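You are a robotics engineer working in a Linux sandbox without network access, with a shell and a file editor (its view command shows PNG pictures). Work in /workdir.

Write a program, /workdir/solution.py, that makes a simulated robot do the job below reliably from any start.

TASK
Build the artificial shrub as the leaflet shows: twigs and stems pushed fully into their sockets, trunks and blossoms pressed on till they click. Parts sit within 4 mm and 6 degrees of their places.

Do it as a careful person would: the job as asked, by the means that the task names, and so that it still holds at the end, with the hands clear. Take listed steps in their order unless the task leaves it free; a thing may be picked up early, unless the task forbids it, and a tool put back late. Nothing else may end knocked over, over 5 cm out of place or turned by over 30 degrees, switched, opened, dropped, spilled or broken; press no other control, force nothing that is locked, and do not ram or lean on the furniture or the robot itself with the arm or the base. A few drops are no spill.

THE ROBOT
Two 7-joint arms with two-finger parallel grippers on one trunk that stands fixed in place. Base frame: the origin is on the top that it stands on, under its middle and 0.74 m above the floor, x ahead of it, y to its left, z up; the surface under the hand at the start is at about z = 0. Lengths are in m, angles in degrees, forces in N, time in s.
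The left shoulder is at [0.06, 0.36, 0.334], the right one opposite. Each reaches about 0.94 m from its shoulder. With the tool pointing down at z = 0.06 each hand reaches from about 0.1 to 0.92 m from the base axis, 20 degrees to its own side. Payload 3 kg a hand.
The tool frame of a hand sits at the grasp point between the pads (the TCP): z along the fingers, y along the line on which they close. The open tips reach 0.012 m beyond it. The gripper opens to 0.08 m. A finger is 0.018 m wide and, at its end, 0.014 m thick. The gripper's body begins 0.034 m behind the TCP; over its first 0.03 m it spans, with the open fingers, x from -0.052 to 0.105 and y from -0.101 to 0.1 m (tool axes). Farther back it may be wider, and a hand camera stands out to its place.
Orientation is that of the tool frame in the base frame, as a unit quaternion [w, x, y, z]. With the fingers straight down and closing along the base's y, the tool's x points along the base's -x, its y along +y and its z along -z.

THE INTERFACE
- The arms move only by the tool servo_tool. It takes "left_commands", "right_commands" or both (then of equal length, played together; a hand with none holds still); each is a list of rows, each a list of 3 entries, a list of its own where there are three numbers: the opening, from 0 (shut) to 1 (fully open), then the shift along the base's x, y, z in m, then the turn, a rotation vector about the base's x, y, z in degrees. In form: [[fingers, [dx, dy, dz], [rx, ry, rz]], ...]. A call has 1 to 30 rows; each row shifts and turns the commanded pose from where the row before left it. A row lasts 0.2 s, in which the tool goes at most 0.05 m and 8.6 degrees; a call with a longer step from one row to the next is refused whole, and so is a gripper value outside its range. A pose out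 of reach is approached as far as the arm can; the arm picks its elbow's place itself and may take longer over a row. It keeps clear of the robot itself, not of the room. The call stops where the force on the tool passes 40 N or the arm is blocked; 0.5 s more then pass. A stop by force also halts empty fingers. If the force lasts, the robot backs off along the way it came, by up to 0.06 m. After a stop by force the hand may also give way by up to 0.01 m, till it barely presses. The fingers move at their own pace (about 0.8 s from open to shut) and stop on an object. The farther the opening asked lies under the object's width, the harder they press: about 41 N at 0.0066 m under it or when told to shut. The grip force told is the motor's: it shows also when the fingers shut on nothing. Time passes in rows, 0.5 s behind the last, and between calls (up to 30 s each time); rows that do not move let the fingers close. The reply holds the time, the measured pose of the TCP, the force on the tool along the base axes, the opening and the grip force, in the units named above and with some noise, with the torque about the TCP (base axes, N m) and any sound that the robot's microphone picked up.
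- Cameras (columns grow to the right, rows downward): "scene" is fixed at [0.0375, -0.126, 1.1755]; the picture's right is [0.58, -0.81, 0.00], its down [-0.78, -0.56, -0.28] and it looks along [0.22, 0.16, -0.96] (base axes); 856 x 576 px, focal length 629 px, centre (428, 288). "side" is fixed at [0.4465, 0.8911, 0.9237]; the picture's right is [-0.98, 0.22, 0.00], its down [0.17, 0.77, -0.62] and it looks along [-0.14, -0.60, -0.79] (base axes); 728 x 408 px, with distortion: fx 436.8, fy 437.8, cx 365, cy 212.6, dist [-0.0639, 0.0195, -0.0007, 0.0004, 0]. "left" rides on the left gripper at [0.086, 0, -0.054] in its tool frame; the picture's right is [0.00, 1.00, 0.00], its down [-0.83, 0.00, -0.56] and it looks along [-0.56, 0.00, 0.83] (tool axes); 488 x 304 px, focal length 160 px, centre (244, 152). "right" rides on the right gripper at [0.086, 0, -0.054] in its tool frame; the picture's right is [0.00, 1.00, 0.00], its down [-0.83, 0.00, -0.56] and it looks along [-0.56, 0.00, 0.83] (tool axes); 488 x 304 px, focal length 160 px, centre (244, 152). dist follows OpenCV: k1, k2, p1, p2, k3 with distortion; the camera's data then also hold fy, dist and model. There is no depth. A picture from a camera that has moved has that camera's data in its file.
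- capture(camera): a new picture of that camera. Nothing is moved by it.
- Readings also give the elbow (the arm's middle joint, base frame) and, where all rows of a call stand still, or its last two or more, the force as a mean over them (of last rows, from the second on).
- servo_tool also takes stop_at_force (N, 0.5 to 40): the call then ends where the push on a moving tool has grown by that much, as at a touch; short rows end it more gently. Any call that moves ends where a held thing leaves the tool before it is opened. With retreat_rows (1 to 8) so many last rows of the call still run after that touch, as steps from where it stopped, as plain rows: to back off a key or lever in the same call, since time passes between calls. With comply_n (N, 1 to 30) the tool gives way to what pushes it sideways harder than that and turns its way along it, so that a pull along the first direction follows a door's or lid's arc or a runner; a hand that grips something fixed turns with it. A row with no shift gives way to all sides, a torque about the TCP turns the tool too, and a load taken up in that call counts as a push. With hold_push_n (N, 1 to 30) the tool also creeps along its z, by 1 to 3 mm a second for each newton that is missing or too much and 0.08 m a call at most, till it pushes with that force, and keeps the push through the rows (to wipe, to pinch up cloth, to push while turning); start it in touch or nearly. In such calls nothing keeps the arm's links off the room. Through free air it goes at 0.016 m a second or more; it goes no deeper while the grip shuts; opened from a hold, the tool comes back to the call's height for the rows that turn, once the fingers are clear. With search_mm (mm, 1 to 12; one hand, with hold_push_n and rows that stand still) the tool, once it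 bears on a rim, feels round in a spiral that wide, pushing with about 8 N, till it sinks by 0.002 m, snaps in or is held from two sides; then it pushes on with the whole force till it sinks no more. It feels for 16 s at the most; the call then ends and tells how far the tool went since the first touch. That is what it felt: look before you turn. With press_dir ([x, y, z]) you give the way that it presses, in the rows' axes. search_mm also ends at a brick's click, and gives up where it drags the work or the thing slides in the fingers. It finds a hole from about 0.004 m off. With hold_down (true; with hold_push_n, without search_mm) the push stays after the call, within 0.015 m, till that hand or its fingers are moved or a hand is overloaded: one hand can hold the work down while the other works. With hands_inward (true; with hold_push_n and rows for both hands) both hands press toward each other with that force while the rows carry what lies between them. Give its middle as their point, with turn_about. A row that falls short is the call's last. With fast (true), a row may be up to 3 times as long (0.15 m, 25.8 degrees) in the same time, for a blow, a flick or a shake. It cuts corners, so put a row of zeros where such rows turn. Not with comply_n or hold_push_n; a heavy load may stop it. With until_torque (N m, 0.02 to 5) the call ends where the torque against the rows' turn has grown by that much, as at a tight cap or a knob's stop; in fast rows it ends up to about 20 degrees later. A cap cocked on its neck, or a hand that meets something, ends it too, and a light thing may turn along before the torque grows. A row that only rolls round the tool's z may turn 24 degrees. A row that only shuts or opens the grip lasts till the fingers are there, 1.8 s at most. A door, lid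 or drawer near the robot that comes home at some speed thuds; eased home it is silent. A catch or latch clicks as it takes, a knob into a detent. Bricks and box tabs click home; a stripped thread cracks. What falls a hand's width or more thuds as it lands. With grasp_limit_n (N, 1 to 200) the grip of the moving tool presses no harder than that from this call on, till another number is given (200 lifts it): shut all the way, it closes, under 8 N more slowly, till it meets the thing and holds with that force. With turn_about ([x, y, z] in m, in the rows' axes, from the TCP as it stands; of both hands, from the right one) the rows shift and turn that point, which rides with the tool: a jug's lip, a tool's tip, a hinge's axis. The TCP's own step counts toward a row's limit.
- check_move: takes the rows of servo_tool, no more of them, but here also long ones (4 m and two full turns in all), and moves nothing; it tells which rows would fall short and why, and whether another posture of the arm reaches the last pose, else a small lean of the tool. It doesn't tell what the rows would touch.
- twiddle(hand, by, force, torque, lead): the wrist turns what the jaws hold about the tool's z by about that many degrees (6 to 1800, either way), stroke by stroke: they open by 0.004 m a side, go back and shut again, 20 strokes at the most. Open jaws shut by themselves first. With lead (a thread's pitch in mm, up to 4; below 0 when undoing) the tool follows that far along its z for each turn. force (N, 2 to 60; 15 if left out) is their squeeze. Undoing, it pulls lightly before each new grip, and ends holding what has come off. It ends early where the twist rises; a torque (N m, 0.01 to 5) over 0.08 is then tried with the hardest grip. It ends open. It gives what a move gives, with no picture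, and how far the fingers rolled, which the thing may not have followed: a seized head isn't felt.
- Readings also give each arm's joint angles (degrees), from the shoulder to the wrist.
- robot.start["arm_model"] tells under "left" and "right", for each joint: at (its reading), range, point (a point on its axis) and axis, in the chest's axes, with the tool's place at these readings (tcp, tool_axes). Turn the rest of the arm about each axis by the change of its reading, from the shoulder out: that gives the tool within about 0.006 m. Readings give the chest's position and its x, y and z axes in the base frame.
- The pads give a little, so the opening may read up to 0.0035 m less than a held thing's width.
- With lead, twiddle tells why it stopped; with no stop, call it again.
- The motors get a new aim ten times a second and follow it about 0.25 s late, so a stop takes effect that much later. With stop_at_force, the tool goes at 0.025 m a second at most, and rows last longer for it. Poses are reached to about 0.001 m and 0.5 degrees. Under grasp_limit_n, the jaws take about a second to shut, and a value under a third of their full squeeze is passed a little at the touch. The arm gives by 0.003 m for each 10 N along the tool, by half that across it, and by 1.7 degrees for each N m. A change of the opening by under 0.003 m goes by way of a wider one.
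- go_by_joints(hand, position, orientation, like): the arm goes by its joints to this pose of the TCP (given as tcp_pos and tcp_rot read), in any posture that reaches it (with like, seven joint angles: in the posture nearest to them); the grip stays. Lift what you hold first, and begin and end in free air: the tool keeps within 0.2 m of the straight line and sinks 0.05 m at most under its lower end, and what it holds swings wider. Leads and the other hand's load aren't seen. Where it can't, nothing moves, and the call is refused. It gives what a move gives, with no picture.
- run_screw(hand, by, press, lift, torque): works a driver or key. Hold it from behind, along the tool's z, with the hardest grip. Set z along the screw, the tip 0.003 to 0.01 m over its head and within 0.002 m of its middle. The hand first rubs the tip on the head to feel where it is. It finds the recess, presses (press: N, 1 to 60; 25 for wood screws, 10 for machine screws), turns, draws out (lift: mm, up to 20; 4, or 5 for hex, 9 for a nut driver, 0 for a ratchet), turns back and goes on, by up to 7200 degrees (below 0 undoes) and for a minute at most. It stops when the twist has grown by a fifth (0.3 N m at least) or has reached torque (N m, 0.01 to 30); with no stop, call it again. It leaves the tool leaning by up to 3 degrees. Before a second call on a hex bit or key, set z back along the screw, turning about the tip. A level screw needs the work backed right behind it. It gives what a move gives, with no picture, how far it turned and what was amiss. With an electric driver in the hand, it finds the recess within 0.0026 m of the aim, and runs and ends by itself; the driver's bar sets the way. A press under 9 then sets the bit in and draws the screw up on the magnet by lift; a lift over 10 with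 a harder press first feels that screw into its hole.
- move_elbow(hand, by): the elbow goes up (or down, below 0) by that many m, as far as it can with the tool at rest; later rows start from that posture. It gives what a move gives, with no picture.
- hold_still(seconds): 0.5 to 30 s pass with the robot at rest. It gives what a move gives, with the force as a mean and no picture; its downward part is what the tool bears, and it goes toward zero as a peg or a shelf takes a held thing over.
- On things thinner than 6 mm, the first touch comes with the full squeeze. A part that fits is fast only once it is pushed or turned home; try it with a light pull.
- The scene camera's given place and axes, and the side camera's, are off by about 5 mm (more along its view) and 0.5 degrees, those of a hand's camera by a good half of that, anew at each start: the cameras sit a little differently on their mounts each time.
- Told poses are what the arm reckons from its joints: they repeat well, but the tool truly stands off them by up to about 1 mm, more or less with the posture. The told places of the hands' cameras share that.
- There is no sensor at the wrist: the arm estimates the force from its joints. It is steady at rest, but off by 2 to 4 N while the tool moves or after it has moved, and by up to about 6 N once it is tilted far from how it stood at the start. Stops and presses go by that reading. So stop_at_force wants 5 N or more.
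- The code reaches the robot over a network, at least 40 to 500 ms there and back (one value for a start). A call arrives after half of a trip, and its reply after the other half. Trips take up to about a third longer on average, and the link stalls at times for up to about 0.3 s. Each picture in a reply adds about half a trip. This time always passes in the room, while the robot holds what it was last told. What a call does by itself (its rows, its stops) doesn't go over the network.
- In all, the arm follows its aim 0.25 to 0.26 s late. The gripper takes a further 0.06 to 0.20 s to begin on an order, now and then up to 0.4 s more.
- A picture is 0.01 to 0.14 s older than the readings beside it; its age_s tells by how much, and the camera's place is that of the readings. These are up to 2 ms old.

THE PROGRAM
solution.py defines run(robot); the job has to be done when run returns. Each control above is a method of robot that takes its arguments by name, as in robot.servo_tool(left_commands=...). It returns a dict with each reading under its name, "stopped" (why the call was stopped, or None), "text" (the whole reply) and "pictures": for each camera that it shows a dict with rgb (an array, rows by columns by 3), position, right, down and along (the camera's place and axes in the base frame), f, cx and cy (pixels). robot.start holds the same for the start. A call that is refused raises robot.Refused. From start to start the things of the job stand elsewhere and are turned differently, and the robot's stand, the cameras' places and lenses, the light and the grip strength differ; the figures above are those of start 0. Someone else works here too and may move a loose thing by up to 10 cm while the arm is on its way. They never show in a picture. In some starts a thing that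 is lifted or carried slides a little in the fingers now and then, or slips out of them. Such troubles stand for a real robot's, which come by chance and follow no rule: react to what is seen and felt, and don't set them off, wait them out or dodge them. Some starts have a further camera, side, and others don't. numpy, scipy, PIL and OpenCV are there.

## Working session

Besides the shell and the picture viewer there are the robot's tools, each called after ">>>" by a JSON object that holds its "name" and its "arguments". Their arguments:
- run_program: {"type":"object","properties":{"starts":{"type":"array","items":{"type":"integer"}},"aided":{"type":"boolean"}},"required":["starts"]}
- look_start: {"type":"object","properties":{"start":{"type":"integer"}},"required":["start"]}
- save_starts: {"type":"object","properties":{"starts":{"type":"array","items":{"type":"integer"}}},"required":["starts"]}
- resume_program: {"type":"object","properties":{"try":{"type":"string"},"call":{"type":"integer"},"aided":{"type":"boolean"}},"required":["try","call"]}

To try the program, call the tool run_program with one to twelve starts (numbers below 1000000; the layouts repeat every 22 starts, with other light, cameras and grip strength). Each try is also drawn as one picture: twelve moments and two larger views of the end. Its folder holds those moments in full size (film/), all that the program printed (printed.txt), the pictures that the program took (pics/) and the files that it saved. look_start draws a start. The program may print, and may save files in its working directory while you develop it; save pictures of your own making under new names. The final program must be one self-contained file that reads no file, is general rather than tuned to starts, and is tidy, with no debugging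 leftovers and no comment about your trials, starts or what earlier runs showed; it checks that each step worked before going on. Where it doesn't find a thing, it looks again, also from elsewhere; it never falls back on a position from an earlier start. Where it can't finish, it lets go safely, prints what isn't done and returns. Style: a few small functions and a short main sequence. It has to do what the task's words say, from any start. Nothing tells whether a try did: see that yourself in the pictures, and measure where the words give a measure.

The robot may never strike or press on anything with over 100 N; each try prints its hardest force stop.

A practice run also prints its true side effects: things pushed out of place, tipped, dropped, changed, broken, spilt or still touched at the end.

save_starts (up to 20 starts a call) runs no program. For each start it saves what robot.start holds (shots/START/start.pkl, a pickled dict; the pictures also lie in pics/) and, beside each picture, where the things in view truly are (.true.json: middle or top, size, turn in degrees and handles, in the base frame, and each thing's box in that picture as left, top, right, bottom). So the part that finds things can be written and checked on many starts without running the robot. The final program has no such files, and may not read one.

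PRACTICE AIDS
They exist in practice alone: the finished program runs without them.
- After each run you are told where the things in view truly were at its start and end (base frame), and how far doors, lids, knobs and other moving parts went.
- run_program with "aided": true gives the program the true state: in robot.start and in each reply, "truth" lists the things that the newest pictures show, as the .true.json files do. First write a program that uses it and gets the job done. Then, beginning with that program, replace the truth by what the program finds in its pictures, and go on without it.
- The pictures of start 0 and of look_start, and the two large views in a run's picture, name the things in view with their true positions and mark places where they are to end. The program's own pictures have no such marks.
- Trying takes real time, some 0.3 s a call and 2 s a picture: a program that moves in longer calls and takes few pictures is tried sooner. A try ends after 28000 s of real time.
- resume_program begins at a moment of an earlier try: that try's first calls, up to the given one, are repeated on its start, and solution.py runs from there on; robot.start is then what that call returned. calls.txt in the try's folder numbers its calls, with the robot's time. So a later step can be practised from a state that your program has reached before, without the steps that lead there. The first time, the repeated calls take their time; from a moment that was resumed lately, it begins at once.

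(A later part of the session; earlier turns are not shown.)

```bash
cd /workdir; cat src/1_geometry.py src/2_parts.py src/3_arms.py
```

```text
"""Builds the artificial shrub: moss ring, lower trunk, twigs, upper trunk, stems, blossoms.

Poses are 4 x 4 matrices in the base frame; lengths are in m and angles in degrees.
"""
import functools
import itertools
from collections import namedtuple

import cv2
import numpy as np
from scipy.spatial import ConvexHull, cKDTree
from scipy.spatial.transform import Rotation

X, Y, Z = np.eye(3)
CIRCLE = np.array([(np.cos(a), np.sin(a)) for a in np.radians(np.arange(0, 360, 30))])
RANDOM = np.random.default_rng(0)


class Trouble(Exception):
    """A step did not work."""


class NoWay(Trouble):
    """An arm found no way to a place."""


# ---------------------------------------------------------------- geometry

def unit(v):
    return np.asarray(v, float) / np.linalg.norm(v)


def shift(x=0.0, y=0.0, z=0.0):
    pose = np.eye(4)
    pose[:3, 3] = x, y, z
    return pose


def turn(axis, degrees):
    pose = np.eye(4)
    pose[:3, :3] = Rotation.from_rotvec(np.radians(degrees) * np.asarray(axis, float)).as_matrix()
    return pose


def inverse(pose):
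    return np.linalg.inv(pose)


def carry(pose, points):
    """Points given in the frame of the pose, expressed in the outer frame."""
    return np.asarray(points) @ pose[:3, :3].T + pose[:3, 3]


def rotation_between(a, b):
    """Rotation vector, in degrees, that turns pose a into pose b."""
    return np.degrees(Rotation.from_matrix(b[:3, :3] @ a[:3, :3].T).as_rotvec())


def twist_of(pose):
    return np.r_[pose[:3, 3], Rotation.from_matrix(pose[:3, :3]).as_rotvec()]


def angle(u, v):
    return np.degrees(np.arccos(np.clip(unit(u) @ unit(v), -1, 1)))


def thin_out(points, spacing):
    return points[np.unique(np.round(points / spacing).astype(int), axis=0, return_index=True)[1]]


class Frame:
    """A pose that rides on a parent frame. If it has a home, a fit keeps it near that."""

    def __init__(self, local, parent=None, home=None):
        self.local, self.parent, self.home = local, parent, home

    def at(self, view=None):
        """The pose in the base frame: now, or when the view was taken."""
        return self.parent.at(view) @ self.local if self.parent else self.local

    def chain(self, view=None):
        """This frame and those that it rides on, each with its pose."""
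        return [(self, self.at(view))] + (self.parent.chain(view) if self.parent else [])


def play(parent=None):
    """A frame for a small unknown offset."""
    return Frame(np.eye(4), parent, np.eye(4))


def tube(z0, r0, z1, r1, pose=np.eye(4), sides=16):
    """Corners of a cone or cylinder along z, from sizes in mm."""
    a = np.linspace(0, 2 * np.pi, sides, endpoint=False)
    rims = [np.c_[r * np.cos(a), r * np.sin(a), np.full(sides, z)] for z, r in ((z0, r0), (z1, r1))]
    return carry(pose, np.vstack(rims) / 1000)


def hoop(section, count):
    """Convex pieces of a ring with this section of (radius, height) corners in mm."""
    corners = np.insert(np.array(section) / 1000, 1, 0, axis=1)
    return [np.vstack([carry(turn(Z, 360 * k / count), corners) for k in (i, i + 1)]) for i in range(count)]


def box(xs, ys, zs):
    """Corners of a box, from sizes in mm."""
    return np.array(list(itertools.product(xs, ys, zs))) / 1000


def lathe(colour, *profile):
    """Pieces of a round body with this profile of (height, radius) corners in mm."""
    return [(colour, tube(*low, *high)) for low, high in zip(profile, profile[1:]) if high[0] > low[0]]


def leaves(heading, foot, radius, height, width, bend):
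    """A pair of leaves that grow from the axis at the foot's height to a tip at the radius and height, in mm."""
    along = np.array([radius - 2, 0, height - foot])
    outline = [[2, side * w * width / 2, foot] + t * along + unit(np.cross(along, Y)) * bend * 4 * t * (1 - t)
               for t, w in ((0, 0.1), (0.2, 0.7), (0.45, 1), (0.7, 0.75), (1, 0.02)) for side in (-1, 1)]
    return [('green', carry(turn(Z, heading + half), np.array(outline) / 1000)) for half in (0, 180)]


def fill(corners, spacing):
    """Points throughout a convex piece."""
    for _ in range(2 if len(corners) <= 8 else 1):
        steps = np.linspace(0, 1, int(np.linalg.norm(np.ptp(corners, axis=0)) / spacing) + 2)[:, None, None, None]
        seeds = corners[::len(corners) // 64 + 1]
        corners = thin_out((seeds[:, None] * steps + seeds[None] * (1 - steps)).reshape(-1, 3), spacing)
    return corners


# ---------------------------------------------------------------- the parts
# Each part's frame has its origin at the lower end and z along its axis.

def branch(heading, lean, radius, height):
    """Frame at the mouth of a socket, with z pointing out of it."""
    return turn(Z, heading) @ shift(radius, 0, height) @ turn(Y, lean)


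def sockets(mouths):
    return [piece for mouth in mouths for piece in
            (('brown', tube(-35, 6.7, 0, 7.85, mouth)), ('black', tube(0, 4.3, 0.05, 4.3, mouth)))]


TWIG_MOUTHS = [branch(h, 62, 0.0349, 0.0546) for h in (0, 180)] + [branch(h, 52, 0.0309, 0.088) for h in (90, 270)]
STEM_MOUTHS = [branch(h, 48, 0.0294, 0.0504) for h in (0, 180)] + [shift(z=0.0797)]
PAGE = shift(y=-0.0965) @ turn(X, -29.5)
FIGURES = [(x, 9, (102, 152)) for x in (-152, -50, 51)] + [(-100, 12, (18, 80)), (102, 5, (20, 80)),
                                                          (102, 32, (44, 54)), (43, 38, (90, 96))]
SLOT = box((-6.7, 6.7), (-4.3, 4.3), (80,))
SHAFT = (0, 3.8), (21.6, 3.8), (21.6, 5.9), (45.4, 5.8), (52, 2.7)

PARTS = 'ring', 'lower', 'twig', 'upper', 'stem', 'blossom'
KEYED, SQUAT, LEAFY = ('lower', 'upper'), ('ring', 'blossom'), ('twig', 'stem')
SHAPES = {
    'planter': [('grey', tube(0, 55, 66, 67, sides=32)), ('brown', tube(68.5, 61, 68.6, 61, sides=32)),
                ('yellow', tube(68.6, 11.9, 80, 11.9)), ('black', SLOT)]
    + [('grey', piece) for piece in hoop([(61, 68.6), (61, 70), (66.8, 70), (66.8, 66)], 32)],
    'ring': [('green', piece) for piece in hoop([(15.5, 0), (15.5, 13.6), (26.9, 13.6), (29, 8.5), (28, 0)], 16)],
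    'lower': [('grey', box((-6.5, 6.5), (-4, 4), (0, 22))), ('black', box((-6.9, 6.9), (-4.4, 4.4), (106,)))]
    + lathe('brown', (22, 11.9), (31, 10.4), (81, 9.6), (86, 11.4), (106, 11.3)) + sockets(TWIG_MOUTHS),
    'upper': [('grey', box((-6.6, 6.6), (-4.1, 4.1), (0, 16))), ('black', tube(0, 4.3, 0.05, 4.3, STEM_MOUTHS[2]))]
    + lathe('brown', (16, 10.3), (22, 9.1), (55, 7.8), (79.7, 7.6)) + sockets(STEM_MOUTHS[:2]),
    'twig': lathe('brown', *SHAFT, (112, 2.7)) + leaves(0, 54, 38.7, 77.2, 24.3, 4.9)
    + leaves(90, 65.8, 39.5, 98, 27.6, 5.5) + leaves(0, 81.4, 37.6, 119.3, 28.7, 5.9)
    + leaves(90, 95.2, 32.2, 135.4, 27.6, 5.7) + leaves(0, 107.6, 17.5, 153.3, 25.4, 5.4),
    'stem': lathe('green', *SHAFT, (73.8, 2.7), (77.4, 5.5), (79.3, 5.5)) + lathe('grey', (79.3, 3), (88.5, 3))
    + leaves(0, 52.9, 36, 62.5, 20.1, 3.7) + leaves(90, 59.6, 34.8, 65.7, 19.1, 3.5),
    'blossom': lathe('green', (0, 11.5), (14.6, 11)) + lathe('pink', (14, 18), (17.2, 22.7), (24.1, 16.2))
    + lathe('yellow', (26.2, 4.2), (28, 2.7)),
    'twig block': [('wood', box((x, x + 40), (-25, 25), (0, 26))) for x in range(-160, 160, 40)],
    'stem block': [('wood', box((x, x + 46), (-25, 25), (0, 26))) for x in range(-115, 115, 46)],
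    'trunk block': [('wood', box((x, x + 34), (-35, 35), (0, 30))) for x in range(-85, 85, 34)],
    'leaflet': [('grey', carry(PAGE, box((x, x + 35), (0,), (z, z + 38)))) for x in range(-210, 210, 35) for z in range(0, 304, 38)]
    + [('ink', carry(PAGE, box((x - w, x + w), (0,), zs))) for x, w, zs in FIGURES],
}
CLOUDS = {kind: thin_out(np.vstack([fill(c, 0.003) for _, c in shape]), 0.003) for kind, shape in SHAPES.items()}
CORNERS = {kind: np.vstack([corners for _, corners in shape]) for kind, shape in SHAPES.items()}
ENDS = {kind: np.cumsum([len(corners) for _, corners in shape]) for kind, shape in SHAPES.items()}
Joint = namedtuple('Joint', 'host seats depth')
# For each part: what it goes into or onto, its seats there, and over how long a way it is engaged.
JOINTS = {'ring': Joint('planter', [shift(z=0.0668)], 0.0135),
          'lower': Joint('planter', [shift(z=0.0584)], 0.022),
          'twig': Joint('lower', [mouth @ shift(z=-0.0191) for mouth in TWIG_MOUTHS], 0.0202),
          'upper': Joint('lower', [shift(z=0.09)], 0.016),
          'stem': Joint('upper', [mouth @ shift(z=-0.0191) for mouth in STEM_MOUTHS], 0.0202),
          'blossom': Joint('stem', [shift(z=0.0803)], 0.009)}


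class Thing(Frame):
    def __init__(self, kind, local, parent=None):
        super().__init__(local, parent)
        self.kind, self.sunk, self.seat, self.tried, self.moves = kind, 0.0, None, [], 0

    def cloud(self):
        return carry(self.at(), CLOUDS[self.kind])

    def middle(self):
        return carry(self.at(), CLOUDS[self.kind].mean(0))

    def mount(self, seat, spin):
        """Note that the part is in this seat."""
        self.seat, self.parent = seat, seat.parent
        self.local = self.home = seat.local @ turn(Z, spin)
        self.sunk = 0 if self.kind in SQUAT else JOINTS[self.kind].depth + 0.002

    def loosen(self):
        """Note that the part is neither held nor seated."""
        self.local, self.parent, self.seat, self.home = self.at(), None, None, None

    def is_home(self):
        offset = inverse(self.home) @ self.local
        return np.linalg.norm(offset[:3, 3]) < 0.0035 and angle(offset[:3, 2], Z) < 7

    def stands(self):
        """Whether it stands upright on the table. If so, its pose is made exactly so."""
        if self.parent or abs(self.local[2, 3]) > 0.005 or angle(self.local[:3, 2], Z) > (12 if self.kind in SQUAT else 5):
            return False
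        middle = carry(self.local, CLOUDS[self.kind].mean(0)[2] * Z)
        self.local = shift(*middle[:2]) @ turn(Z, np.degrees(np.arctan2(*self.local[1::-1, 0])))
        return True

    def with_riders(self, things):
        """This thing and all that is built on it."""
        return [thing for thing in things if thing is self or self in dict(thing.chain())]


def open_seats(things, kind):
    """The empty seats for a kind of part, on the planter and on what is built already."""
    hosts = [thing for thing in things if thing.kind == JOINTS[kind].host and (thing.seat or thing.kind == 'planter')]
    return [Frame(seat, host) for host in hosts for seat in JOINTS[kind].seats
            if not any(thing.seat and thing.parent is host and thing.seat.local is seat for thing in things)]


def yet_to_come(things):
    """Stand-ins for the parts that the shrub still lacks."""
    ghosts = []
    for kind in PARTS:
        for seat in open_seats(things + ghosts, kind):
            ghosts.append(Thing(kind, None))
            ghosts[-1].mount(seat, 0)
    return ghosts

# ---------------------------------------------------------------- the arms

DOWN = turn(Y, 180)
LEAST_WRIST_BEND = 6
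STIFFNESS = 3000
BERTH = 0.029
LEVERS = np.radians([0.65, 0.65, 0.5, 0.55, 0.35, 0.35, 0.12])
Plan = namedtuple('Plan', 'cost posture tag')
UPPER_ARM, FOREARM, WRIST_TO_TCP = np.array([[0.0825, 0, 0.316], [-0.0825, 0, 0.384], [-0.088, 0, 0.207]])
POLE = np.vstack([np.linspace((-0.015, 0, 0.08, 0.025), (-0.17, 0, 0.8, 0.025), 24), (-0.15, 0, 0.88, 0.12),
                  np.linspace((-0.12, 0, 0.087, 0.03), (0.052, 0, 0.087, 0.03), 9), (0, 0, 0.02, 0.055), (0, 0, 0.05, 0.045)])


def about(axis, radians):
    """Rotation matrices about one axis."""
    (x, y, z), radians = axis, radians[:, None, None]
    cross = np.array([(0, -z, y), (z, 0, -x), (-y, x, 0)])
    return np.eye(3) + np.sin(radians) * cross + (1 - np.cos(radians)) * (cross @ cross)


def camera_pose(picture):
    pose = shift(*picture['position'])
    pose[:3, :3] = Rotation.from_matrix(np.transpose([picture[k] for k in ('right', 'down', 'along')])).as_matrix()
    return pose


def hand_balls(width):
    """The hand as balls (x, y, z, radius) in the tool frame."""
    balls = [(x, y, -0.046, 0.013) for x in (-0.008, 0.008) for y in np.linspace(-0.09, 0.09, 11)]
    balls += [(0, y, -0.063, 0.026) for y in np.linspace(-0.078, 0.078, 7)]
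    balls += [(0, y, -0.088, 0.03) for y in np.linspace(-0.075, 0.075, 7)]
    balls += [(-0.038, 0, -0.056, 0.019), (-0.038, 0, -0.072, 0.019), (0.093, 0, -0.065, 0.019),
              (0.066, 0, -0.076, 0.009), (0.048, 0, -0.083, 0.009), (0, 0.07, -0.125, 0.03), (0, -0.07, -0.125, 0.03)]
    balls += [(0, 0, z, 0.048) for z in (-0.14, -0.175, -0.21, -0.25)]
    for side in (-1, 1):
        balls += [(x, side * (width / 2 + 0.007), z, 0.0072) for x in (-0.003, 0.003) for z in (0.0055, -0.004)]
        balls += [(0, side * (width / 2 + 0.013), -0.016, 0.011), (0, side * (width / 2 + 0.017), -0.027, 0.012)]
    return np.array(balls)


@functools.cache
def part_balls(kind):
    points = thin_out(CLOUDS[kind], 0.01)
    return np.c_[points, np.full(len(points), 0.002)]


def gap_between(a, b):
    """Least gap between two sets of balls; the first may be a stack of sets."""
    distance = np.sqrt(np.maximum((a[..., :3] ** 2).sum(-1)[..., None] + (b[..., :3] ** 2).sum(-1)[..., None, :]
                                  - 2 * a[..., :3] @ np.swapaxes(b[..., :3], -1, -2), 0))
    return (distance - a[..., 3, None] - b[..., None, :, 3]).min((-1, -2))


class Obstacles:
    """What a hand has to keep clear of: the table, the room round it, points on things, and the rest of the robot.

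    The berth round the robot is a little wider than the robot itself asks for, so some of it may be dared.
    """

    def __init__(self, points, balls, floor, dared):
        self.tree = cKDTree(points, compact_nodes=False, balanced_tree=False)
        self.balls, self.floor, self.dared = balls, floor, dared

    def gap(self, balls):
        x, y, z, radius = np.moveaxis(balls, -1, 0)
        things = self.tree.query(balls[..., :3], eps=0.05, distance_upper_bound=0.1)[0] - 0.001
        room = np.maximum(np.minimum(0.45 - abs(x - 0.3), 0.9 - abs(y)), z - 0.3)
        return (np.minimum(np.minimum(things, room), z - self.floor + 0.002) - radius).min(-1)


class Arm:
    def __init__(self, robot, name):
        self.robot, self.name = robot, name
        model = robot.start['arm_model'][name]
        self.low, self.high = np.array(model['range'], float).T
        self.low[5] = LEAST_WRIST_BEND
        self.shoulder = np.add(robot.start['chest position'], model['point'][0])
        self.mirror = np.sign(model['axis'][0][2])
        self.signs = np.where(np.arange(7) % 2, 1, self.mirror)
        self.opening, self.load, self.grey, self.slack = 1.0, None, None, play()
        self.grip = play(self)
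        self.read(robot.start)
        self.aim = self.pose
        self.camera = Frame(inverse(self.pose) @ camera_pose(robot.start['pictures'][name]), self)

    def at(self, view=None):
        """The tool's true pose: the told one, with the slack by which it is off in this posture."""
        pose, slack = view.tools[self] if view else (self.pose, self.slack)
        return pose @ slack.local

    def chain(self, view=None):
        return [(view.tools[self][1] if view else self.slack, self.at(view))]

    def read(self, reply):
        self.pose = shift(*reply[self.name + '_tcp_pos'])
        self.pose[:3, :3] = Rotation.from_quat(np.roll(reply[self.name + '_tcp_rot'], -1)).as_matrix()
        self.joints = np.array(reply[self.name + '_joint angles'])
        self.width = reply[self.name + '_grip_width']
        self.force = np.array(reply[self.name + '_contact_force'])
        return reply

    def postures(self, pose):
        """All joint angles that reach the pose, on a grid of the last joint."""
        a7 = np.radians(np.arange(self.low[6] + 2, self.high[6], 4)) * self.mirror
        r6 = pose[:3, :3] @ about(Z, -a7)
        wrist = pose[:3, 3] - r6 @ WRIST_TO_TCP - self.shoulder
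        l1, l2 = np.linalg.norm(UPPER_ARM), np.linalg.norm(FOREARM)
        with np.errstate(invalid='ignore', divide='ignore'):
            a4 = (np.arccos(((wrist ** 2).sum(1) - l1 ** 2 - l2 ** 2) / (2 * l1 * l2))
                  + np.arcsin(UPPER_ARM[0] / l1) - np.arcsin(FOREARM[0] / l2))
            ux = UPPER_ARM[0] * np.cos(a4) - UPPER_ARM[2] * np.sin(a4) + FOREARM[0]
            uz = UPPER_ARM[0] * np.sin(a4) + UPPER_ARM[2] * np.cos(a4) + FOREARM[2]
            v = np.einsum('nji,nj->ni', r6, wrist)
            a5 = np.arcsin(-v[:, 1] / ux)
        found = np.flatnonzero(np.isfinite(a5))
        if not len(found):
            return np.empty((0, 7))
        a5 = np.r_[a5[found], np.pi - a5[found]]
        a4, a7, r6, ux, uz, v = (value[np.r_[found, found]] for value in (a4, a7, r6, ux, uz, v))
        a6 = np.arctan2(ux * np.cos(a5), uz) - np.arctan2(v[:, 0], v[:, 2])
        r3 = r6 @ about(Y, -a6) @ about(Z, -a5) @ about(Y, -a4)
        a1, a2 = np.arctan2(r3[:, 1, 2], r3[:, 0, 2]), np.arccos(np.clip(r3[:, 2, 2], -1, 1))
        a3 = np.arctan2(r3[:, 2, 1], -r3[:, 2, 0])
        q = np.vstack([np.c_[a1, a2, a3, a4, a5, a6, a7], np.c_[a1 + np.pi, -a2, a3 + np.pi, a4, a5, a6, a7]])
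        middle = (self.low + self.high) / 2
        q = (np.degrees(q) * self.signs - middle + 180) % 360 - 180 + middle
        return q[self.leeway(q) > 3]

    def leeway(self, q):
        return np.minimum(q - self.low, self.high - q).min(-1)

    def body(self, q):
        """For each row of joint angles: the tool's pose, and balls for the column, upper arm and forearm."""
        a = np.radians(np.atleast_2d(q)) * self.signs
        r2 = about(Z, a[:, 0]) @ about(Y, a[:, 1])
        r3 = r2 @ about(Z, a[:, 2])
        r4 = r3 @ about(Y, a[:, 3])
        r5 = r4 @ about(Z, a[:, 4])
        r6 = r5 @ about(Y, a[:, 5])
        shoulder = np.tile(self.shoulder, (len(a), 1))
        elbow = shoulder + r3 @ UPPER_ARM
        wrist = elbow + r4 @ FOREARM
        tool = np.tile(np.eye(4), (len(a), 1, 1))
        tool[:, :3, :3], tool[:, :3, 3] = r6 @ about(Z, a[:, 6]), wrist + r6 @ WRIST_TO_TCP

        def balls(origin, axes, *rows):
            rows = np.array(rows) * (1, self.mirror, 1, 1)
            return np.dstack([origin[:, None] + rows[:, :3] @ np.swapaxes(axes, 1, 2), np.tile(rows[:, 3], (len(a), 1))])

        column = balls(shoulder, np.tile(np.eye(3), (len(a), 1, 1)), (-0.068, 0.008, -0.3, 0.082),
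                       (0.007, 0.006, -0.282, 0.073), (0.005, 0.006, -0.228, 0.075), (0, 0, -0.173, 0.06))
        turret = balls(shoulder, about(Z, a[:, 0]), (0, -0.012, -0.112, 0.06), (0, -0.005, -0.055, 0.066),
                       (0, -0.073, 0, 0.055), (0, 0.073, 0, 0.055), (0, 0, 0, 0.06))
        upper = np.hstack([balls(shoulder, r2, (0, 0.03, 0.07, 0.056), (0, 0, 0.13, 0.06), (0, 0, 0.19, 0.06)),
                           balls(elbow, r3, (-0.06, 0, -0.07, 0.062), (0, -0.055, 0, 0.06), (0, 0.055, 0, 0.06),
                                 (0, 0, 0, 0.06))])
        fore = np.hstack([balls(wrist, r5, (0, 0, -0.3, 0.064), (0, 0, -0.24, 0.062), (0, 0.03, -0.19, 0.055),
                                (0, 0.07, -0.14, 0.04), (0, 0.08, -0.1, 0.04), (0, 0.08, -0.05, 0.042),
                                (0, 0.073, 0, 0.052), (0, -0.006, -0.004, 0.058)),
                          balls(wrist, r6, (-0.045, 0, 0, 0.052))])
        return tool, np.hstack([column, turret]), upper, fore

    def held(self):
        """The load's pose in the tool frame."""
        return self.grip.local @ self.load.local

    def own_balls(self):
        """The hand and its load as balls in the tool frame."""
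        hand = hand_balls(self.width)
        return np.vstack([hand, placed(self.held(), part_balls(self.load.kind))]) if self.load else hand

    def all_balls(self, joints, berth=0.0):
        """The arm and the hand as balls, those of the arm larger by the berth."""
        tool, *links = self.body(joints)
        balls = np.hstack([*links, placed(tool, hand_balls(self.width))])[0]
        balls[balls[:, 3] >= 0.04, 3] += berth
        return balls

    def gaps(self, q, balls, obstacles):
        """For each row of joint angles: the gaps from the balls on the tool and from the links to things, and to the robot.

        Gaps to the robot itself have their margins taken off already, and so count tenfold.
        """
        tool, column, upper, fore = self.body(q)
        hand = placed(tool, balls)
        own = np.min([gap_between(np.hstack([upper, fore, hand]), obstacles.balls) - 0.004,
                      gap_between(hand, np.hstack([column, upper])) - BERTH, gap_between(fore[:, 2:], column) - BERTH,
                      gap_between(hand[:, balls[:, 2] > -0.12], fore[:, :6]) + 0.02], axis=0) + obstacles.dared
        return np.c_[obstacles.gap(hand), obstacles.gap(np.hstack([upper[:, 3:], fore])) - 0.012, 10 * own]

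    def plan(self, poses, balls, obstacles, margin, tag=None):
        """The best way through poses that follow each other closely, or None."""
        room = obstacles.gap(placed(np.array(poses), balls)).min()
        q = self.postures(poses[0]) if room > margin else ()
        if not len(q):
            return None
        cost = np.abs(q - self.joints).mean(1) / 200 - self.body(q)[2][:, -1, 2] + 60 * max(0.012 - room, 0)
        chain = [q]
        for pose in poses[1:]:
            options = self.postures(pose)
            if not len(options):
                return None
            distance = np.abs(q[:, None] - options).max(-1)
            q = options[distance.argmin(1)]
            cost += np.where(distance.min(1) > 30, np.inf, distance.min(1) / 100)
            chain.append(q)
        chain = np.array(chain)
        cost += np.maximum(20 - self.leeway(chain).min(0), 0) ** 2 / 200
        best = [i for i in np.argsort(cost)[:48:3] if np.isfinite(cost[i])]
        for some in filter(None, (best[:2], best[2:])):
            gaps = self.gaps(chain[:, some].reshape(-1, 7), balls, obstacles).reshape(len(poses), -1, 3).min((0, 2))
            costs = cost[some] + 20 * np.maximum(min(room, 0.03) - gaps, 0) + np.where(gaps > margin, 0, np.inf)
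            if np.isfinite(costs.min()):
                return Plan(costs.min(), chain[0, some[costs.argmin()]], tag)
        return None

    def route(self, goal, obstacles, effort):
        """Joint waypoints to the goal, by growing a tree from each end and shortening what they find."""
        balls, ends = self.own_balls(), np.array([self.joints, goal])
        end_gaps = self.gaps(ends, balls, obstacles) - 0.002

        def advance(a, b):
            """The farthest point on the line from a to b that is reached with the margin."""
            q = np.linspace(a, b, int(joint_distance(a, b) / 0.015) + 2)
            needed = np.minimum((end_gaps + 5 * margin * joint_distance(q[:, None], ends)[..., None]).min(1), margin)
            for i in range(1, len(q), 8):
                blocked = (self.gaps(q[i:i + 8], balls, obstacles) < needed[i:i + 8]).any(1)
                if blocked.any():
                    return q[i + blocked.argmax() - 1]
            return b

        trees = [[[ends[0]]], [[ends[1]]]]
        aim = ends[0]
        for step in range(effort):
            margin, paths = max(0.03 - step / 10000, 0.008), []
            for tree in trees[::1 if step % 2 else -1]:
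                paths.append(tree[joint_distance(np.array([path[-1] for path in tree]), aim).argmin()])
                aim, wanted = advance(paths[-1][-1], aim), aim
                if joint_distance(aim, paths[-1][-1]) > 0:
                    tree.append(paths[-1] + [aim])
            if aim is wanted:
                way = paths[0] + [aim] + paths[1][::-1]
                log('  route', step) if step > 60 else 0  #dbg
                return shorten(way if step % 2 else way[::-1], lambda a, b: advance(a, b) is b)[1:]
            tree = trees[step % 2]
            aim = np.clip(RANDOM.normal(tree[RANDOM.integers(len(tree))][-1], RANDOM.choice((8, 20, 50))), self.low + 4, self.high - 4)
        raise NoWay(f'there is no free way for the {self.name} arm')

    def travel(self, goal, obstacles, effort=2000):
        """Go by the joints to a posture, round the obstacles."""
        for _ in range(8):
            if all(self.follow(q, obstacles) for q in self.route(goal, obstacles, effort)):
                return
            if np.abs(self.body(goal)[0][0] - self.pose).max() < 0.015:
                return
        raise NoWay(f'the {self.name} arm did not get to its place')

    def follow(self, goal, obstacles):
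        """Hop along the line to a posture, in shorter hops near things. Tells whether the arm kept to the line."""
        path = np.linspace(self.joints, goal, int(np.abs(goal - self.joints).max() / 5) + 2)
        tools, _, _, forearms = self.body(path)
        room = obstacles.gap(placed(tools, self.own_balls()))
        at = 0
        while at < len(path) - 1:
            end = at + 1
            while end + 1 < len(path) and is_direct(tools[at:end + 2, :3, 3]) and 5 * (end - at) < 20 + 1200 * room[at:end + 2].min():
                end += 1
            while not self.hop(tools[end], path[end]):
                if end == at + 1:
                    self.move(tools[end], 0.04)
                    break
                end = (at + end + 1) // 2
            at = end
            if np.abs(self.body(self.joints)[3] - forearms[at]).max() > 0.03:
                log('off', self.name, path[at].round(), self.joints.round())  #dbg
                return False
        return True

    def hop(self, pose, like):
        """Go by the joints to a pose, in a posture like this one. Tells whether the robot agreed to."""
        try:
            reply = self.robot.go_by_joints(hand=self.name, position=pose[:3, 3].tolist(), like=like.tolist(),
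                                            orientation=np.roll(Rotation.from_matrix(pose[:3, :3]).as_quat(), 1).tolist())
        except self.robot.Refused:
            log('refused', self.joints, like.round())  #dbg
            return False
        self.slack, self.aim = play(), pose
        self.take_in(reply)
        return True

    def take_in(self, reply, may_stop=False):
        self.read(reply)
        if reply['stopped']:
            self.aim = self.pose
            if not may_stop:
                raise Trouble(f'the {self.name} arm was stopped')
        return reply

    def servo(self, way, spin=0 * Z, rows=1, **options):
        """Shift and turn the commanded pose, in equal rows."""
        steps = np.diff(np.round(np.linspace(0 * Z, way, rows + 1), 4), axis=0)
        spins = np.diff(np.round(np.linspace(0 * Z, spin, rows + 1), 1), axis=0)
        commands = [[self.opening, step.tolist(), spin.tolist()] for step, spin in zip(steps, spins)]
        place = self.aim[:3, 3] + steps.sum(0)
        self.aim = turn(spins.sum(0), 1) @ self.aim
        self.aim[:3, 3] = place
        return self.take_in(self.robot.servo_tool(**{self.name + '_commands': commands}, **options), 'stop_at_force' in options)

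    def move(self, pose, step):
        """Move the tool straight through free air to a told pose. Returns by how much it missed."""
        way, spin = pose[:3, 3] - self.aim[:3, 3], rotation_between(self.aim, pose)
        self.servo(way, spin, int(min(max(np.linalg.norm(way) / step, np.linalg.norm(spin) / 6) + 1, 30)))
        miss = max(np.linalg.norm(self.lag()), np.linalg.norm(rotation_between(self.aim, self.pose)) / 600)
        if miss > 0.0012:
            log('    miss', (self.lag() * 1000).round(1), rotation_between(self.aim, self.pose).round(1))  #dbg
            self.aim = self.pose
        return miss

    def glide(self, pose, step=0.03):
        """Move the tool straight through free air, and make sure that it got there."""
        pose = pose @ inverse(self.slack.local)
        if self.move(pose, step) > 0.0012 and self.move(pose, step) > 0.004:
            raise Trouble(f'the {self.name} arm fell short')

    def lag(self):
        """How far the tool is held back from where it was told to go."""
        return self.aim[:3, 3] - self.pose[:3, 3]

    def set_fingers(self, width, **options):
        self.opening = float(np.clip(width / 0.08, 0, 1))
        self.servo(0 * Z, **options)


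def cheapest(options):
    return min(filter(None, options), key=lambda option: option.cost, default=None)


def joint_distance(a, b):
    return np.linalg.norm((a - b) * LEVERS, axis=-1)


def is_direct(path):
    """Whether a hop may take this path of the tool."""
    strays = np.linalg.norm(path - np.linspace(path[0], path[-1], len(path)), axis=1).max()
    return strays < 0.1 and path[:, 2].min() > min(path[0, 2], path[-1, 2]) - 0.03


def placed(poses, balls):
    """The balls of a frame at its pose, or at each of its poses."""
    centres = balls[:, :3] @ np.swapaxes(poses[..., :3, :3], -1, -2) + poses[..., None, :3, 3]
    return np.concatenate([centres, 0 * centres[..., :1] + balls[:, 3:]], -1)


def shorten(way, free):
    for _ in range(2):
        dense = [q for a, b in zip(way, way[1:]) for q in (a, (a + b) / 2)] + [way[-1]]
        way, at = [dense[0]], 0
        while at < len(dense) - 1:
            at = next(i for i in range(len(dense) - 1, at, -1) if i == at + 1 or free(dense[at], dense[i]))
            way.append(dense[at])
        way.reverse()
    return way
```

```bash
cd /workdir; cat src/4_vision.py src/5_finding.py
```

```text
# ---------------------------------------------------------------- seeing

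# Shares of a thing's outline that have to lie on edges in the pictures.
FAINT, PLAIN, FAIR, CLEAR = 0.15, 0.3, 0.4, 0.55


def ramp(value, low, high):
    return np.clip((value - low) / (high - low), 0, 1)


def sample(image, pixels):
    pixels = np.asarray(pixels, np.float32) - 0.5
    return cv2.remap(np.float32(image), pixels[..., 0], pixels[..., 1], cv2.INTER_LINEAR, borderMode=cv2.BORDER_REPLICATE)


def overlaps(pixels, window):
    return ((pixels.max(-2) > window[0]) & (pixels.min(-2) < window[1])).all(-1)


class View:
    """A picture of a hand's camera, with where the robot was when it was taken."""

    def __init__(self, picture, arm, arms):
        self.arm, self.focal = arm, picture['f']
        self.centre = np.array([picture['cx'], picture['cy']])
        self.tools, self.camera = {a: (a.pose, a.slack) for a in arms}, arm.camera
        self.image = picture['rgb']
        self.size = np.array(self.image.shape[1::-1])
        self.balls = np.vstack([POLE] + [a.all_balls(a.joints) for a in arms])
        self.colours = None

    def logs(self):
        return np.log(cv2.GaussianBlur(np.float32(self.image), (0, 0), 0.6) + 6)

    def project(self, points):
        """Pixels and depths of points."""
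        local = carry(inverse(self.camera.at(self)), points)
        return self.centre + self.focal * local[..., :2] / np.maximum(local[..., 2:], 0.005), local[..., 2]

    def inside(self, pixels, depth):
        return (depth > 0.02) & (pixels > 3).all(-1) & (pixels < self.size - 3).all(-1)

    def table_logs(self):
        """The colours seen where the middle of the table lies."""
        pixels, depth = self.project(np.mgrid[0.15:0.5:0.01, -0.45:0.45:0.01, 0:1].reshape(3, -1).T)
        return self.logs()[tuple(pixels[self.inside(pixels, depth)].astype(int).T[::-1])]

    def colour(self, name):
        """How much each pixel looks like this colour, judged against the grey of the table."""
        if self.colours is None:
            red, green, blue = np.moveaxis(self.logs() - self.arm.grey, 2, 0)
            u, v, light = red - green, blue - green, (red + green + blue) / 3
            warm = ramp(np.minimum(u, -v), 0.04, 0.13)
            green, pink, brown = ramp(-u - 0.35 * v, 0.08, 0.24), ramp(u + v, 0.2, 0.45), warm * ramp(light, -0.15, -0.55)
            colours = {'green': green, 'pink': pink, 'warm': warm, 'grey': 1 - np.max([green, pink, warm], axis=0),
                       'bark': brown - 0.7 * cv2.morphologyEx(brown, cv2.MORPH_OPEN, np.ones((25, 25))),
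                       'yellow': ramp(-v, 0.2, 0.5), 'black': ramp(light, -0.3, -2.5),
                       'ink': ramp(cv2.medianBlur(np.uint8(light * 50 + 190), 15) - (light * 50 + 190), 1, 8)}
            self.colours = {key: np.uint8(255 * value) for key, value in colours.items()}
        return self.colours[name] / np.float32(255)

    def robot_pieces(self, window):
        """The outlines of the balls that stand for the robot."""
        rays, radii = self.balls[:, :3] - self.camera.at(self)[:3, 3], self.balls[:, 3] + 0.002
        distance = np.linalg.norm(rays, axis=1)
        side = np.cross(rays, (0.3, 0.5, 0.8))
        axes = np.stack([side, np.cross(rays / distance[:, None], side)], 1) / np.linalg.norm(side, axis=1)[:, None, None]
        widths = radii / np.sqrt(np.maximum(1 - (radii / distance) ** 2, 0.1))
        pixels, depth = self.project(self.balls[:, None, :3] + CIRCLE @ axes * widths[:, None, None])
        shown = overlaps(pixels, window) & (depth.max(1) > 0.02) & (distance > np.maximum(radii, 0.035))
        return [(distance[i], None, 'hand' if distance[i] < 0.14 else 'arm', None, cv2.convexHull(np.float32(pixels[i]))[:, 0])
                for i in np.flatnonzero(shown)]

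    def draw(self, things, window=None):
        """The pieces of the things from far to near, and a double-size map of which one each pixel shows."""
        window = (0, self.size) if window is None else window
        pieces, eye = self.robot_pieces(window), self.camera.at(self)[:3, 3]
        for thing in things:
            points = carry(thing.at(self), CORNERS[thing.kind])
            pixels, depth = self.project(points)
            if not overlaps(pixels, window):
                continue
            distance = np.linalg.norm(points - eye, axis=1)
            for (colour, corners), end in zip(SHAPES[thing.kind], ENDS[thing.kind]):
                own = np.s_[end - len(corners):end]
                if depth[own].min() > 0.012 and corners[:, 2].max() > thing.sunk:
                    hull = cv2.convexHull(pixels[own].astype(np.float32), returnPoints=False)[:, 0]
                    far = distance[own].mean() if thing.kind in PARTS else distance[own].max()
                    pieces.append((far, thing, colour, corners[hull], pixels[own][hull]))
        pieces.sort(key=lambda piece: -piece[0])
        labels = np.full(2 * self.size[::-1], -1, np.int16)
        for i, piece in enumerate(pieces):
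            cv2.fillConvexPoly(labels, np.round(piece[4] * 16 - 4).astype(np.int32), i, shift=3)
        return pieces, labels

    def outlines(self, wanted, things):
        """For each wanted thing, its visible outline: points in its frame, normals in the picture, and colours."""
        pixels, depth = self.project(np.vstack([carry(thing.at(self), CORNERS[thing.kind]) for thing in wanted]))
        pixels = pixels[self.inside(pixels, depth)]
        if not len(pixels):
            return []
        pieces, labels = self.draw(things, (pixels.min(0) - 9, pixels.max(0) + 9))
        colours = np.array([piece[2] for piece in pieces] + ['table'])
        found = {}
        for i, (_, thing, colour, corners, pixels) in enumerate(pieces):
            if thing not in wanted:
                continue
            sides = np.roll(pixels, -1, 0) - pixels
            lengths = np.linalg.norm(sides, axis=1) + 1e-9
            at = np.interp(np.arange(0.7, lengths.sum(), 1.5), np.r_[0, lengths.cumsum()], np.arange(len(sides) + 1))
            side, part = at.astype(int), at[:, None] % 1
            points = corners[side] + part * (np.roll(corners, -1, 0) - corners)[side]
            normals = (sides[:, ::-1] * (1, -1) / lengths[:, None])[side]
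            where, depth = self.project(carry(thing.at(self), points))
            shown = self.inside(where, depth)
            within, beyond, farther = (labels[tuple(((where + d * normals) * 2 * shown[:, None]).astype(int).T[::-1])]
                                       for d in (-0.7, 0.7, 1.8))
            shown &= (colours[within] == colour) & (beyond < i)
            for label in (beyond, farther):
                shown &= (colours[label] != colour) & (colours[label] != 'hand')
            found.setdefault((thing, colour), []).append(np.c_[points, normals][shown])
        return [(thing, colour, np.vstack(rows)) for (thing, colour), rows in found.items() if sum(map(len, rows))]

    def edges(self, pixels, normals, colour, reach):
        """How far along each normal the edge of a patch of this colour lies, and how plain it is."""
        offsets = np.arange(-reach - 2, reach + 2.1, 0.5)
        lines = pixels[:, None] + offsets[:, None] * normals[:, None]
        aside = 0.7 * normals[:, None, ::-1] * (1, -1)
        values = np.mean(np.split(sample(self.image, np.vstack([lines + aside, lines - aside])), 2), axis=0)
        alike = sample(self.colour('warm' if colour in ('brown', 'wood') else colour), lines)
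        step = values[:, 5:-3] - values[:, 3:-5]
        contrast = np.linalg.norm(step, axis=2)
        score = contrast / (values[:, :-8] + values[:, 8:] + 50).mean(2)
        score *= (0.15 + alike[:, 1:-7]) * (1.3 - alike[:, 7:-1]) * np.exp(-0.5 * (offsets[4:-4] / reach) ** 2)
        if colour in ('brown', 'green', 'black'):
            score *= np.where(step.sum(2) > 0, 1, 0.3)
        peak = (contrast[:, 1:-1] >= contrast[:, :-2]) & (contrast[:, 1:-1] > contrast[:, 2:])
        score = score[:, 1:-1] * peak
        row, best = np.arange(len(score)), score.argmax(1)
        before, top, after = (contrast[row, best + k] for k in range(3))
        fraction = np.clip((before - after) / (before - 2 * top + after - 1e-6) / 2, -0.5, 0.5)
        return offsets[5:-5][best] + fraction / 2, ramp(score[row, best], 0.02, 0.16)


def fit(views, wanted, things, free, reaches=(6, 4, 3, 2, 2), with_slack=True):
    """Move the free frames till the outlines of the wanted things lie on the edges in the views.

    free gives, for each frame, how far it may be off along and about its own axes, in mm and degrees.
    Returns the share of the outline that has an edge on it.
    """
    slacks = {slack: (0.5, 0.1) for view in views for _, slack in view.tools.values() if with_slack}
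    free = {**slacks, **free}
    spread = np.concatenate([np.r_[np.ones(3) * mm / 1000, np.ones(3) * np.radians(deg)] for mm, deg in free.values()])
    slots = {frame: np.s_[6 * i:6 * i + 6] for i, frame in enumerate(free)}
    moved = np.concatenate([np.zeros(6) if f.home is None else twist_of(inverse(f.home) @ f.local) for f in free]) / spread
    for reach in reaches:
        rows, misses, weights = [np.empty((0, len(spread)))], [[]], [[]]
        for view in views:
            eye = view.camera.at(view)
            for thing, colour, outline in view.outlines(wanted, things):
                points, normals = carry(thing.at(view), outline[:, :3]), outline[:, 3:]
                pixels, depth = view.project(points)
                miss, weight = view.edges(pixels, normals, colour, reach)
                slope = np.c_[normals * view.focal, -(normals * (pixels - view.centre)).sum(1)] / depth[:, None] @ eye[:3, :3].T
                row = np.zeros((len(points), len(spread)))
                for sign, start in ((1, thing), (-1, view.camera)):
                    for frame, pose in start.chain(view):
                        if frame in slots:
                            row[:, slots[frame]] += sign * np.hstack([slope @ pose[:3, :3],
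                                                                      np.cross(points - pose[:3, 3], slope) @ pose[:3, :3]])
                rows.append(row * spread)
                misses.append(miss)
                weights.append(weight)
        rows, misses, weights = np.vstack(rows), np.concatenate(misses), np.concatenate(weights)
        step = np.zeros(len(spread))
        for width in (2, 1, 0.5, 0.35):
            weighted = rows.T * weights / (1 + ((misses - rows @ step) / (width * reach)) ** 2) ** 2
            normal = weighted @ rows + np.eye(len(spread))
            step = np.linalg.solve(normal, weighted @ misses - moved)
        moved += step
        for frame, slot in slots.items():
            twist = (step * spread)[slot]
            frame.local = frame.local @ shift(*twist[:3]) @ turn(twist[3:], np.degrees(1))
    return (weights * (np.abs(misses - rows @ step) < 0.9)).sum() / (len(weights) + 20)


def settle(views, thing, things, guesses=(), spread=(4, 6), enough=CLEAR):
    """Fit a thing from its own pose, and while that is poor from each guess and from around the best.

    Returns the share of its outline that the views bear out.
    """
    def attempt(local):
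        thing.local = local
        return fit(views, thing.with_riders(things), things, {thing: spread}, (4, 3, 2), with_slack=False), thing.local

    def best():
        return max(tried, key=lambda result: result[0] + 0.05 * (result is tried[0]))

    tried = [attempt(thing.local)]
    tried += (attempt(guess) for guess in guesses if best()[0] < enough)
    middle = shift(*CLOUDS[thing.kind].mean(0))
    for scale in np.linspace(0, 1, 4):
        if 0.1 < best()[0] < CLEAR:
            move, spin = RANDOM.normal(0, scale, (2, 3))
            tried.append(attempt(best()[1] @ middle @ shift(*move * spread[0] / 2000) @ turn(spin, spread[1]) @ inverse(middle)))
    log('    settle', thing.kind, np.round([t[0] for t in tried], 2))  #dbg
    share, thing.local = best()
    return share


def spins_of(thing):
    """The poses that a thing would have if it were turned about its axis."""
    return [thing.local @ turn(Z, spin) for spin in (20, -20, 40, -40, 60, -60, 80, -80)]


# ---------------------------------------------------------------- finding

CHANNELS = 'green', 'bark', 'pink', 'warm', 'ink'
TABLE = np.array([(-0.04, -0.8, -0.004), (0.7, 0.8, 0.172)])
STOCK = {'planter': 1, 'twig': 4, 'ring': 1, 'stem': 3, 'blossom': 3, 'twig block': 1, 'stem block': 1,
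         'trunk block': 1, 'lower': 1, 'upper': 1, 'leaflet': 1}
USUAL_SCORE = {'planter': 0.75, 'twig': 0.42, 'ring': 0.75, 'stem': 0.45, 'blossom': 0.7, 'twig block': 0.75,
               'stem block': 0.75, 'trunk block': 0.75, 'lower': 0.48, 'upper': 0.52, 'leaflet': 0.35}
LOOK_ALIKES = {'twig': [turn(Z, 90) @ shift(z=z) for z in (-0.018, 0.018)], 'stem': [turn(Z, 90)], 'lower': [turn(Z, 90)],
               'blossom': [shift(z=0.036) @ DOWN]}


def template(kind):
    """Points on a thing and beside it, with the channel that each is looked up in and its weight."""
    channel_of = {'green': 0, 'brown': 3 if kind == 'planter' else 1, 'pink': 2, 'wood': 3, 'ink': 4}
    pieces = [(fill(corners, 0.004), channel_of[colour]) for colour, corners in SHAPES[kind] if colour in channel_of]
    body = np.vstack([np.c_[points, np.full(len(points), channel)] for points, channel in pieces])
    if kind == 'blossom':
        body = body[body[:, 3] == 2]
    on = RANDOM.permutation(body)[:240]
    beside = body[RANDOM.integers(len(body), size=8000)]
    beside[:, :2] += 0.014 * CIRCLE[RANDOM.integers(12, size=8000)]
    beside = beside[cKDTree(body[:, :3]).query(beside[:, :3])[0] > 0.009][:160]
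    weights = np.r_[np.full(len(on), 1 / len(on)), np.full(len(beside), -1 / len(beside))]
    return np.vstack([on, beside])[:, :3], np.vstack([on, beside])[:, 3].astype(int), weights


TEMPLATES = {kind: template(kind) for kind in SHAPES}


class Volume:
    """How much each place in a box looks like each colour, in all the views in which nothing known hides it."""
    STEP = 0.004

    def __init__(self, views, known):
        self.views, self.known = views, list(known)
        self.origin, self.size = TABLE[0], np.round((TABLE[1] - TABLE[0]) / self.STEP).astype(int)
        sums, seen = np.zeros((2, *self.size[::-1], 3), np.float32), np.zeros((*self.size[::-1], 1), np.uint8)
        for view in views:
            pieces, labels = view.draw(known)
            tops = [carry(thing.at(view), corners)[:, 2].max() if thing else 1 for _, thing, _, corners, _ in pieces]
            cover = cv2.dilate(np.float32(tops + [-1])[labels[::2, ::2]], np.ones((3, 3)))
            layers = [np.log(view.colour(name) * 0.85 + 0.15) for name in CHANNELS] + [cover]
            images = cv2.merge(layers[:3]), cv2.merge(layers[3:])
            lens = np.c_[np.diag((view.focal, view.focal, 0))[:, :2], (*view.centre - 0.5, 1), 0 * Z]
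            matrix = lens @ inverse(view.camera.at(view)) @ shift(*self.origin) @ np.diag((self.STEP,) * 3 + (1,))
            depth = matrix[2, 0] * np.arange(self.size[0]) + matrix[2, 1] * np.arange(self.size[1])[:, None]
            for k in range(self.size[2]):
                plane = np.c_[matrix[:, :2], matrix[:, 3] + k * matrix[:, 2]]
                cuts = [cv2.warpPerspective(image, plane, self.size[:2], flags=cv2.INTER_LINEAR | cv2.WARP_INVERSE_MAP,
                                            borderValue=(0, 0, 1)) for image in images]
                shown = np.uint8((depth + plane[2, 2] > 0.03) & (cuts[1][..., 2] < self.origin[2] + k * self.STEP))
                for total, cut in zip(sums[:, k], cuts):
                    cv2.accumulate(cut, total, shown)
                seen[k, ..., 0] += shown
        self.values = np.empty((*self.size[::-1], len(CHANNELS)), np.float16)
        for k, count in enumerate(seen):
            logs = (np.dstack(sums[:, k])[..., :len(CHANNELS)] - 0.6) / (count + 0.3)
            self.values[k] = np.where(count > 1, (np.exp(logs) - 0.15) / 0.85, 0)
        for thing in known:
            self.erase(thing)

    def cells(self, points):
        index = np.clip(((points - self.origin) / self.STEP + 0.5).astype(int), 0, self.size - 1)
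        return index[..., 2], index[..., 1], index[..., 0]

    def erase(self, thing):
        """Take out what a thing accounts for."""
        around = thin_out(thing.cloud(), self.STEP)[:, None] + np.mgrid[-1:2, -1:2, -1:2].reshape(3, -1).T * 0.006
        self.values[self.cells(around)] = 0

    def best_shift(self, things):
        """The shift over the table after which these things together fit best."""
        ways = np.mgrid[-0.12:0.12:self.STEP, -0.12:0.12:self.STEP, 0:1].reshape(3, -1).T
        return shift(*ways[sum(self.score(t.kind, t.at()[:3, :3], t.at()[:3, 3] + ways) for t in things).argmax()])

    def score(self, kind, turns, places):
        """How well the kind of thing fits at each of these poses."""
        points, channels, weights = TEMPLATES[kind]
        turns = np.broadcast_to(turns, (*places.shape, 3)).reshape(-1, 3, 3)
        batches = zip(*(np.array_split(values, len(turns) // 100 + 1) for values in (turns, places.reshape(-1, 1, 3))))
        return np.concatenate([self.values[(*self.cells(points @ np.swapaxes(r, 1, 2) + p), channels)] @ weights
                               for r, p in batches]).reshape(places.shape[:-1])

    def search(self, kind, count=16000):
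        """Different poses in which a kind of thing fits well and could rest on something, the best first, and its score."""
        points, channels, weights = TEMPLATES[kind]
        main = np.bincount(channels[weights > 0]).argmax()
        anchors = points[(channels == main) & (weights > 0)]
        corners = thin_out(CORNERS[kind][ConvexHull(CORNERS[kind], qhull_options='QJ').vertices], 0.004)
        middle, highest = anchors.mean(0), 0.07 * (kind in PARTS)
        hot = np.argwhere(self.values[..., main] > 0.4)[:, ::-1] * self.STEP + self.origin
        if not len(hot):
            return [], 0
        tumbles = (np.arange(count) % 4 > 0) & (kind in PARTS)
        turns = np.where(tumbles[:, None, None], Rotation.random(count, RANDOM).as_matrix(), about(Z, RANDOM.uniform(0, 7, count)))
        places = RANDOM.choice(hot, count) - np.einsum('nij,nj->ni', turns, RANDOM.choice(anchors, count))
        lowest = (turns[:, 2] @ corners.T).min(1) + places[:, 2]
        places[:, 2] += np.clip(lowest, 0, highest * (np.arange(count) % 3 == 0)) - lowest
        scores = self.score(kind, turns, places) - 0.03 * tumbles
        for step, scale in enumerate(np.geomspace(1, 0.08, 22)):
            keep = best_unlike(kind, turns, places + turns @ middle, scores, max(int(200 * 0.87 ** step), 24))
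            turns, places, scores, tumbles = turns[keep], places[keep], scores[keep], tumbles[keep]
            noise = RANDOM.normal(0, scale, (2, 12, len(keep), 3))
            spins = noise[0] * np.where(tumbles[:, None], 0.3, Z * (0.4 if kind in PARTS else 0.12))
            new_turns = Rotation.from_rotvec(spins.reshape(-1, 3)).as_matrix().reshape(12, -1, 3, 3) @ turns
            new_places = places + (turns - new_turns) @ middle + noise[1] * 0.008
            lowest = (new_turns[..., 2, :] @ corners.T).min(2) + new_places[..., 2]
            new_places[..., 2] += np.clip(lowest, 0, highest) - lowest
            new_scores = self.score(kind, new_turns, new_places) - 0.03 * tumbles
            best = new_scores.argmax(0), np.arange(len(keep))
            better = new_scores[best] > scores
            for old, new in ((turns, new_turns), (places, new_places), (scores, new_scores)):
                old[better] = new[best][better]
        poses = np.tile(np.eye(4), (len(scores), 1, 1))
        poses[:, :3, :3], poses[:, :3, 3] = turns, places
        return [poses[i] for i in np.argsort(-scores) if scores[i] > 0.35 * USUAL_SCORE[kind]], scores.max()

    def confirm(self, kind, poses):
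        """The thing at that one of the poses that the edges in the views bear out best, and its share."""
        tried = []
        for thing in (Thing(kind, pose) for pose in poses):
            views, things = nearest(self.views, thing), self.known + [thing]
            share = fit(views, [thing], things, {thing: (4, 6)}, (4, 3, 2), with_slack=False)
            tried.append((share * self.is_new(thing), thing, views, things))
            if tried[-1][0] > CLEAR:
                break
        log('   confirm', kind, np.round([t[0] for t in tried], 2))  #dbg
        _, thing, views, things = max(tried, key=lambda result: result[0])
        if kind == 'ring' and thing.local[2, 2] < 0:
            thing.local = thing.local @ shift(z=0.0136) @ DOWN
        share = settle(views, thing, things, [thing.local @ change for change in LOOK_ALIKES.get(kind, ())], enough=1)
        return thing, share * self.is_new(thing)

    def is_new(self, thing):
        return all(np.linalg.norm(thing.middle() - other.middle()) > 0.014 for other in self.known)

    def pick_out(self, kinds, least_share):
        """Things of these kinds, the best fitting first."""
        found, best, kinds = [], {}, list(kinds)
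        while kinds:
            best.update({kind: self.search(kind) for kind in dict.fromkeys(kinds) if kind not in best})
            kind = max(best, key=lambda k: best[k][1] / USUAL_SCORE[k])
            poses, score = best.pop(kind)
            if poses and kind in PARTS:
                thing, share = self.confirm(kind, poses)
            elif poses:
                thing, share = Thing(kind, poses[0]), score > 0.6 * USUAL_SCORE[kind]
            if not poses or share < least_share:
                kinds = [k for k in kinds if k != kind]
                continue
            kinds.remove(kind)
            found.append(thing)
            self.known.append(thing)
            self.erase(thing)
            best = {k: (p, s) for k, (p, s) in best.items() if not p or self.score(k, p[0][:3, :3], p[0][:3, 3]) > s - 0.02}
        return found


def best_unlike(kind, turns, middles, scores, count):
    """Indices of the best scoring poses, leaving out those that are much like a better one."""
    marks = [middles / 0.015, turns[..., 2] / 0.4]
    if kind not in SQUAT:
        marks.append((turns[..., :, None, 0] * turns[..., None, :, 0]).reshape(-1, 9) / 0.5)
    marks, order, kept = np.hstack(marks), np.argsort(-scores)[:3000], []
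    while len(order) and len(kept) < count:
        kept.append(order[0])
        order = order[np.linalg.norm(marks[order] - marks[order[0]], axis=1) > 1]
    return kept


def nearest(views, thing, count=6):
    """The views that show a thing from nearest by."""
    middle = thing.middle()
    showing = [view for view in views if view.inside(*view.project(middle))]
    return sorted(showing, key=lambda view: np.linalg.norm(view.camera.at(view)[:3, 3] - middle))[:count]
```

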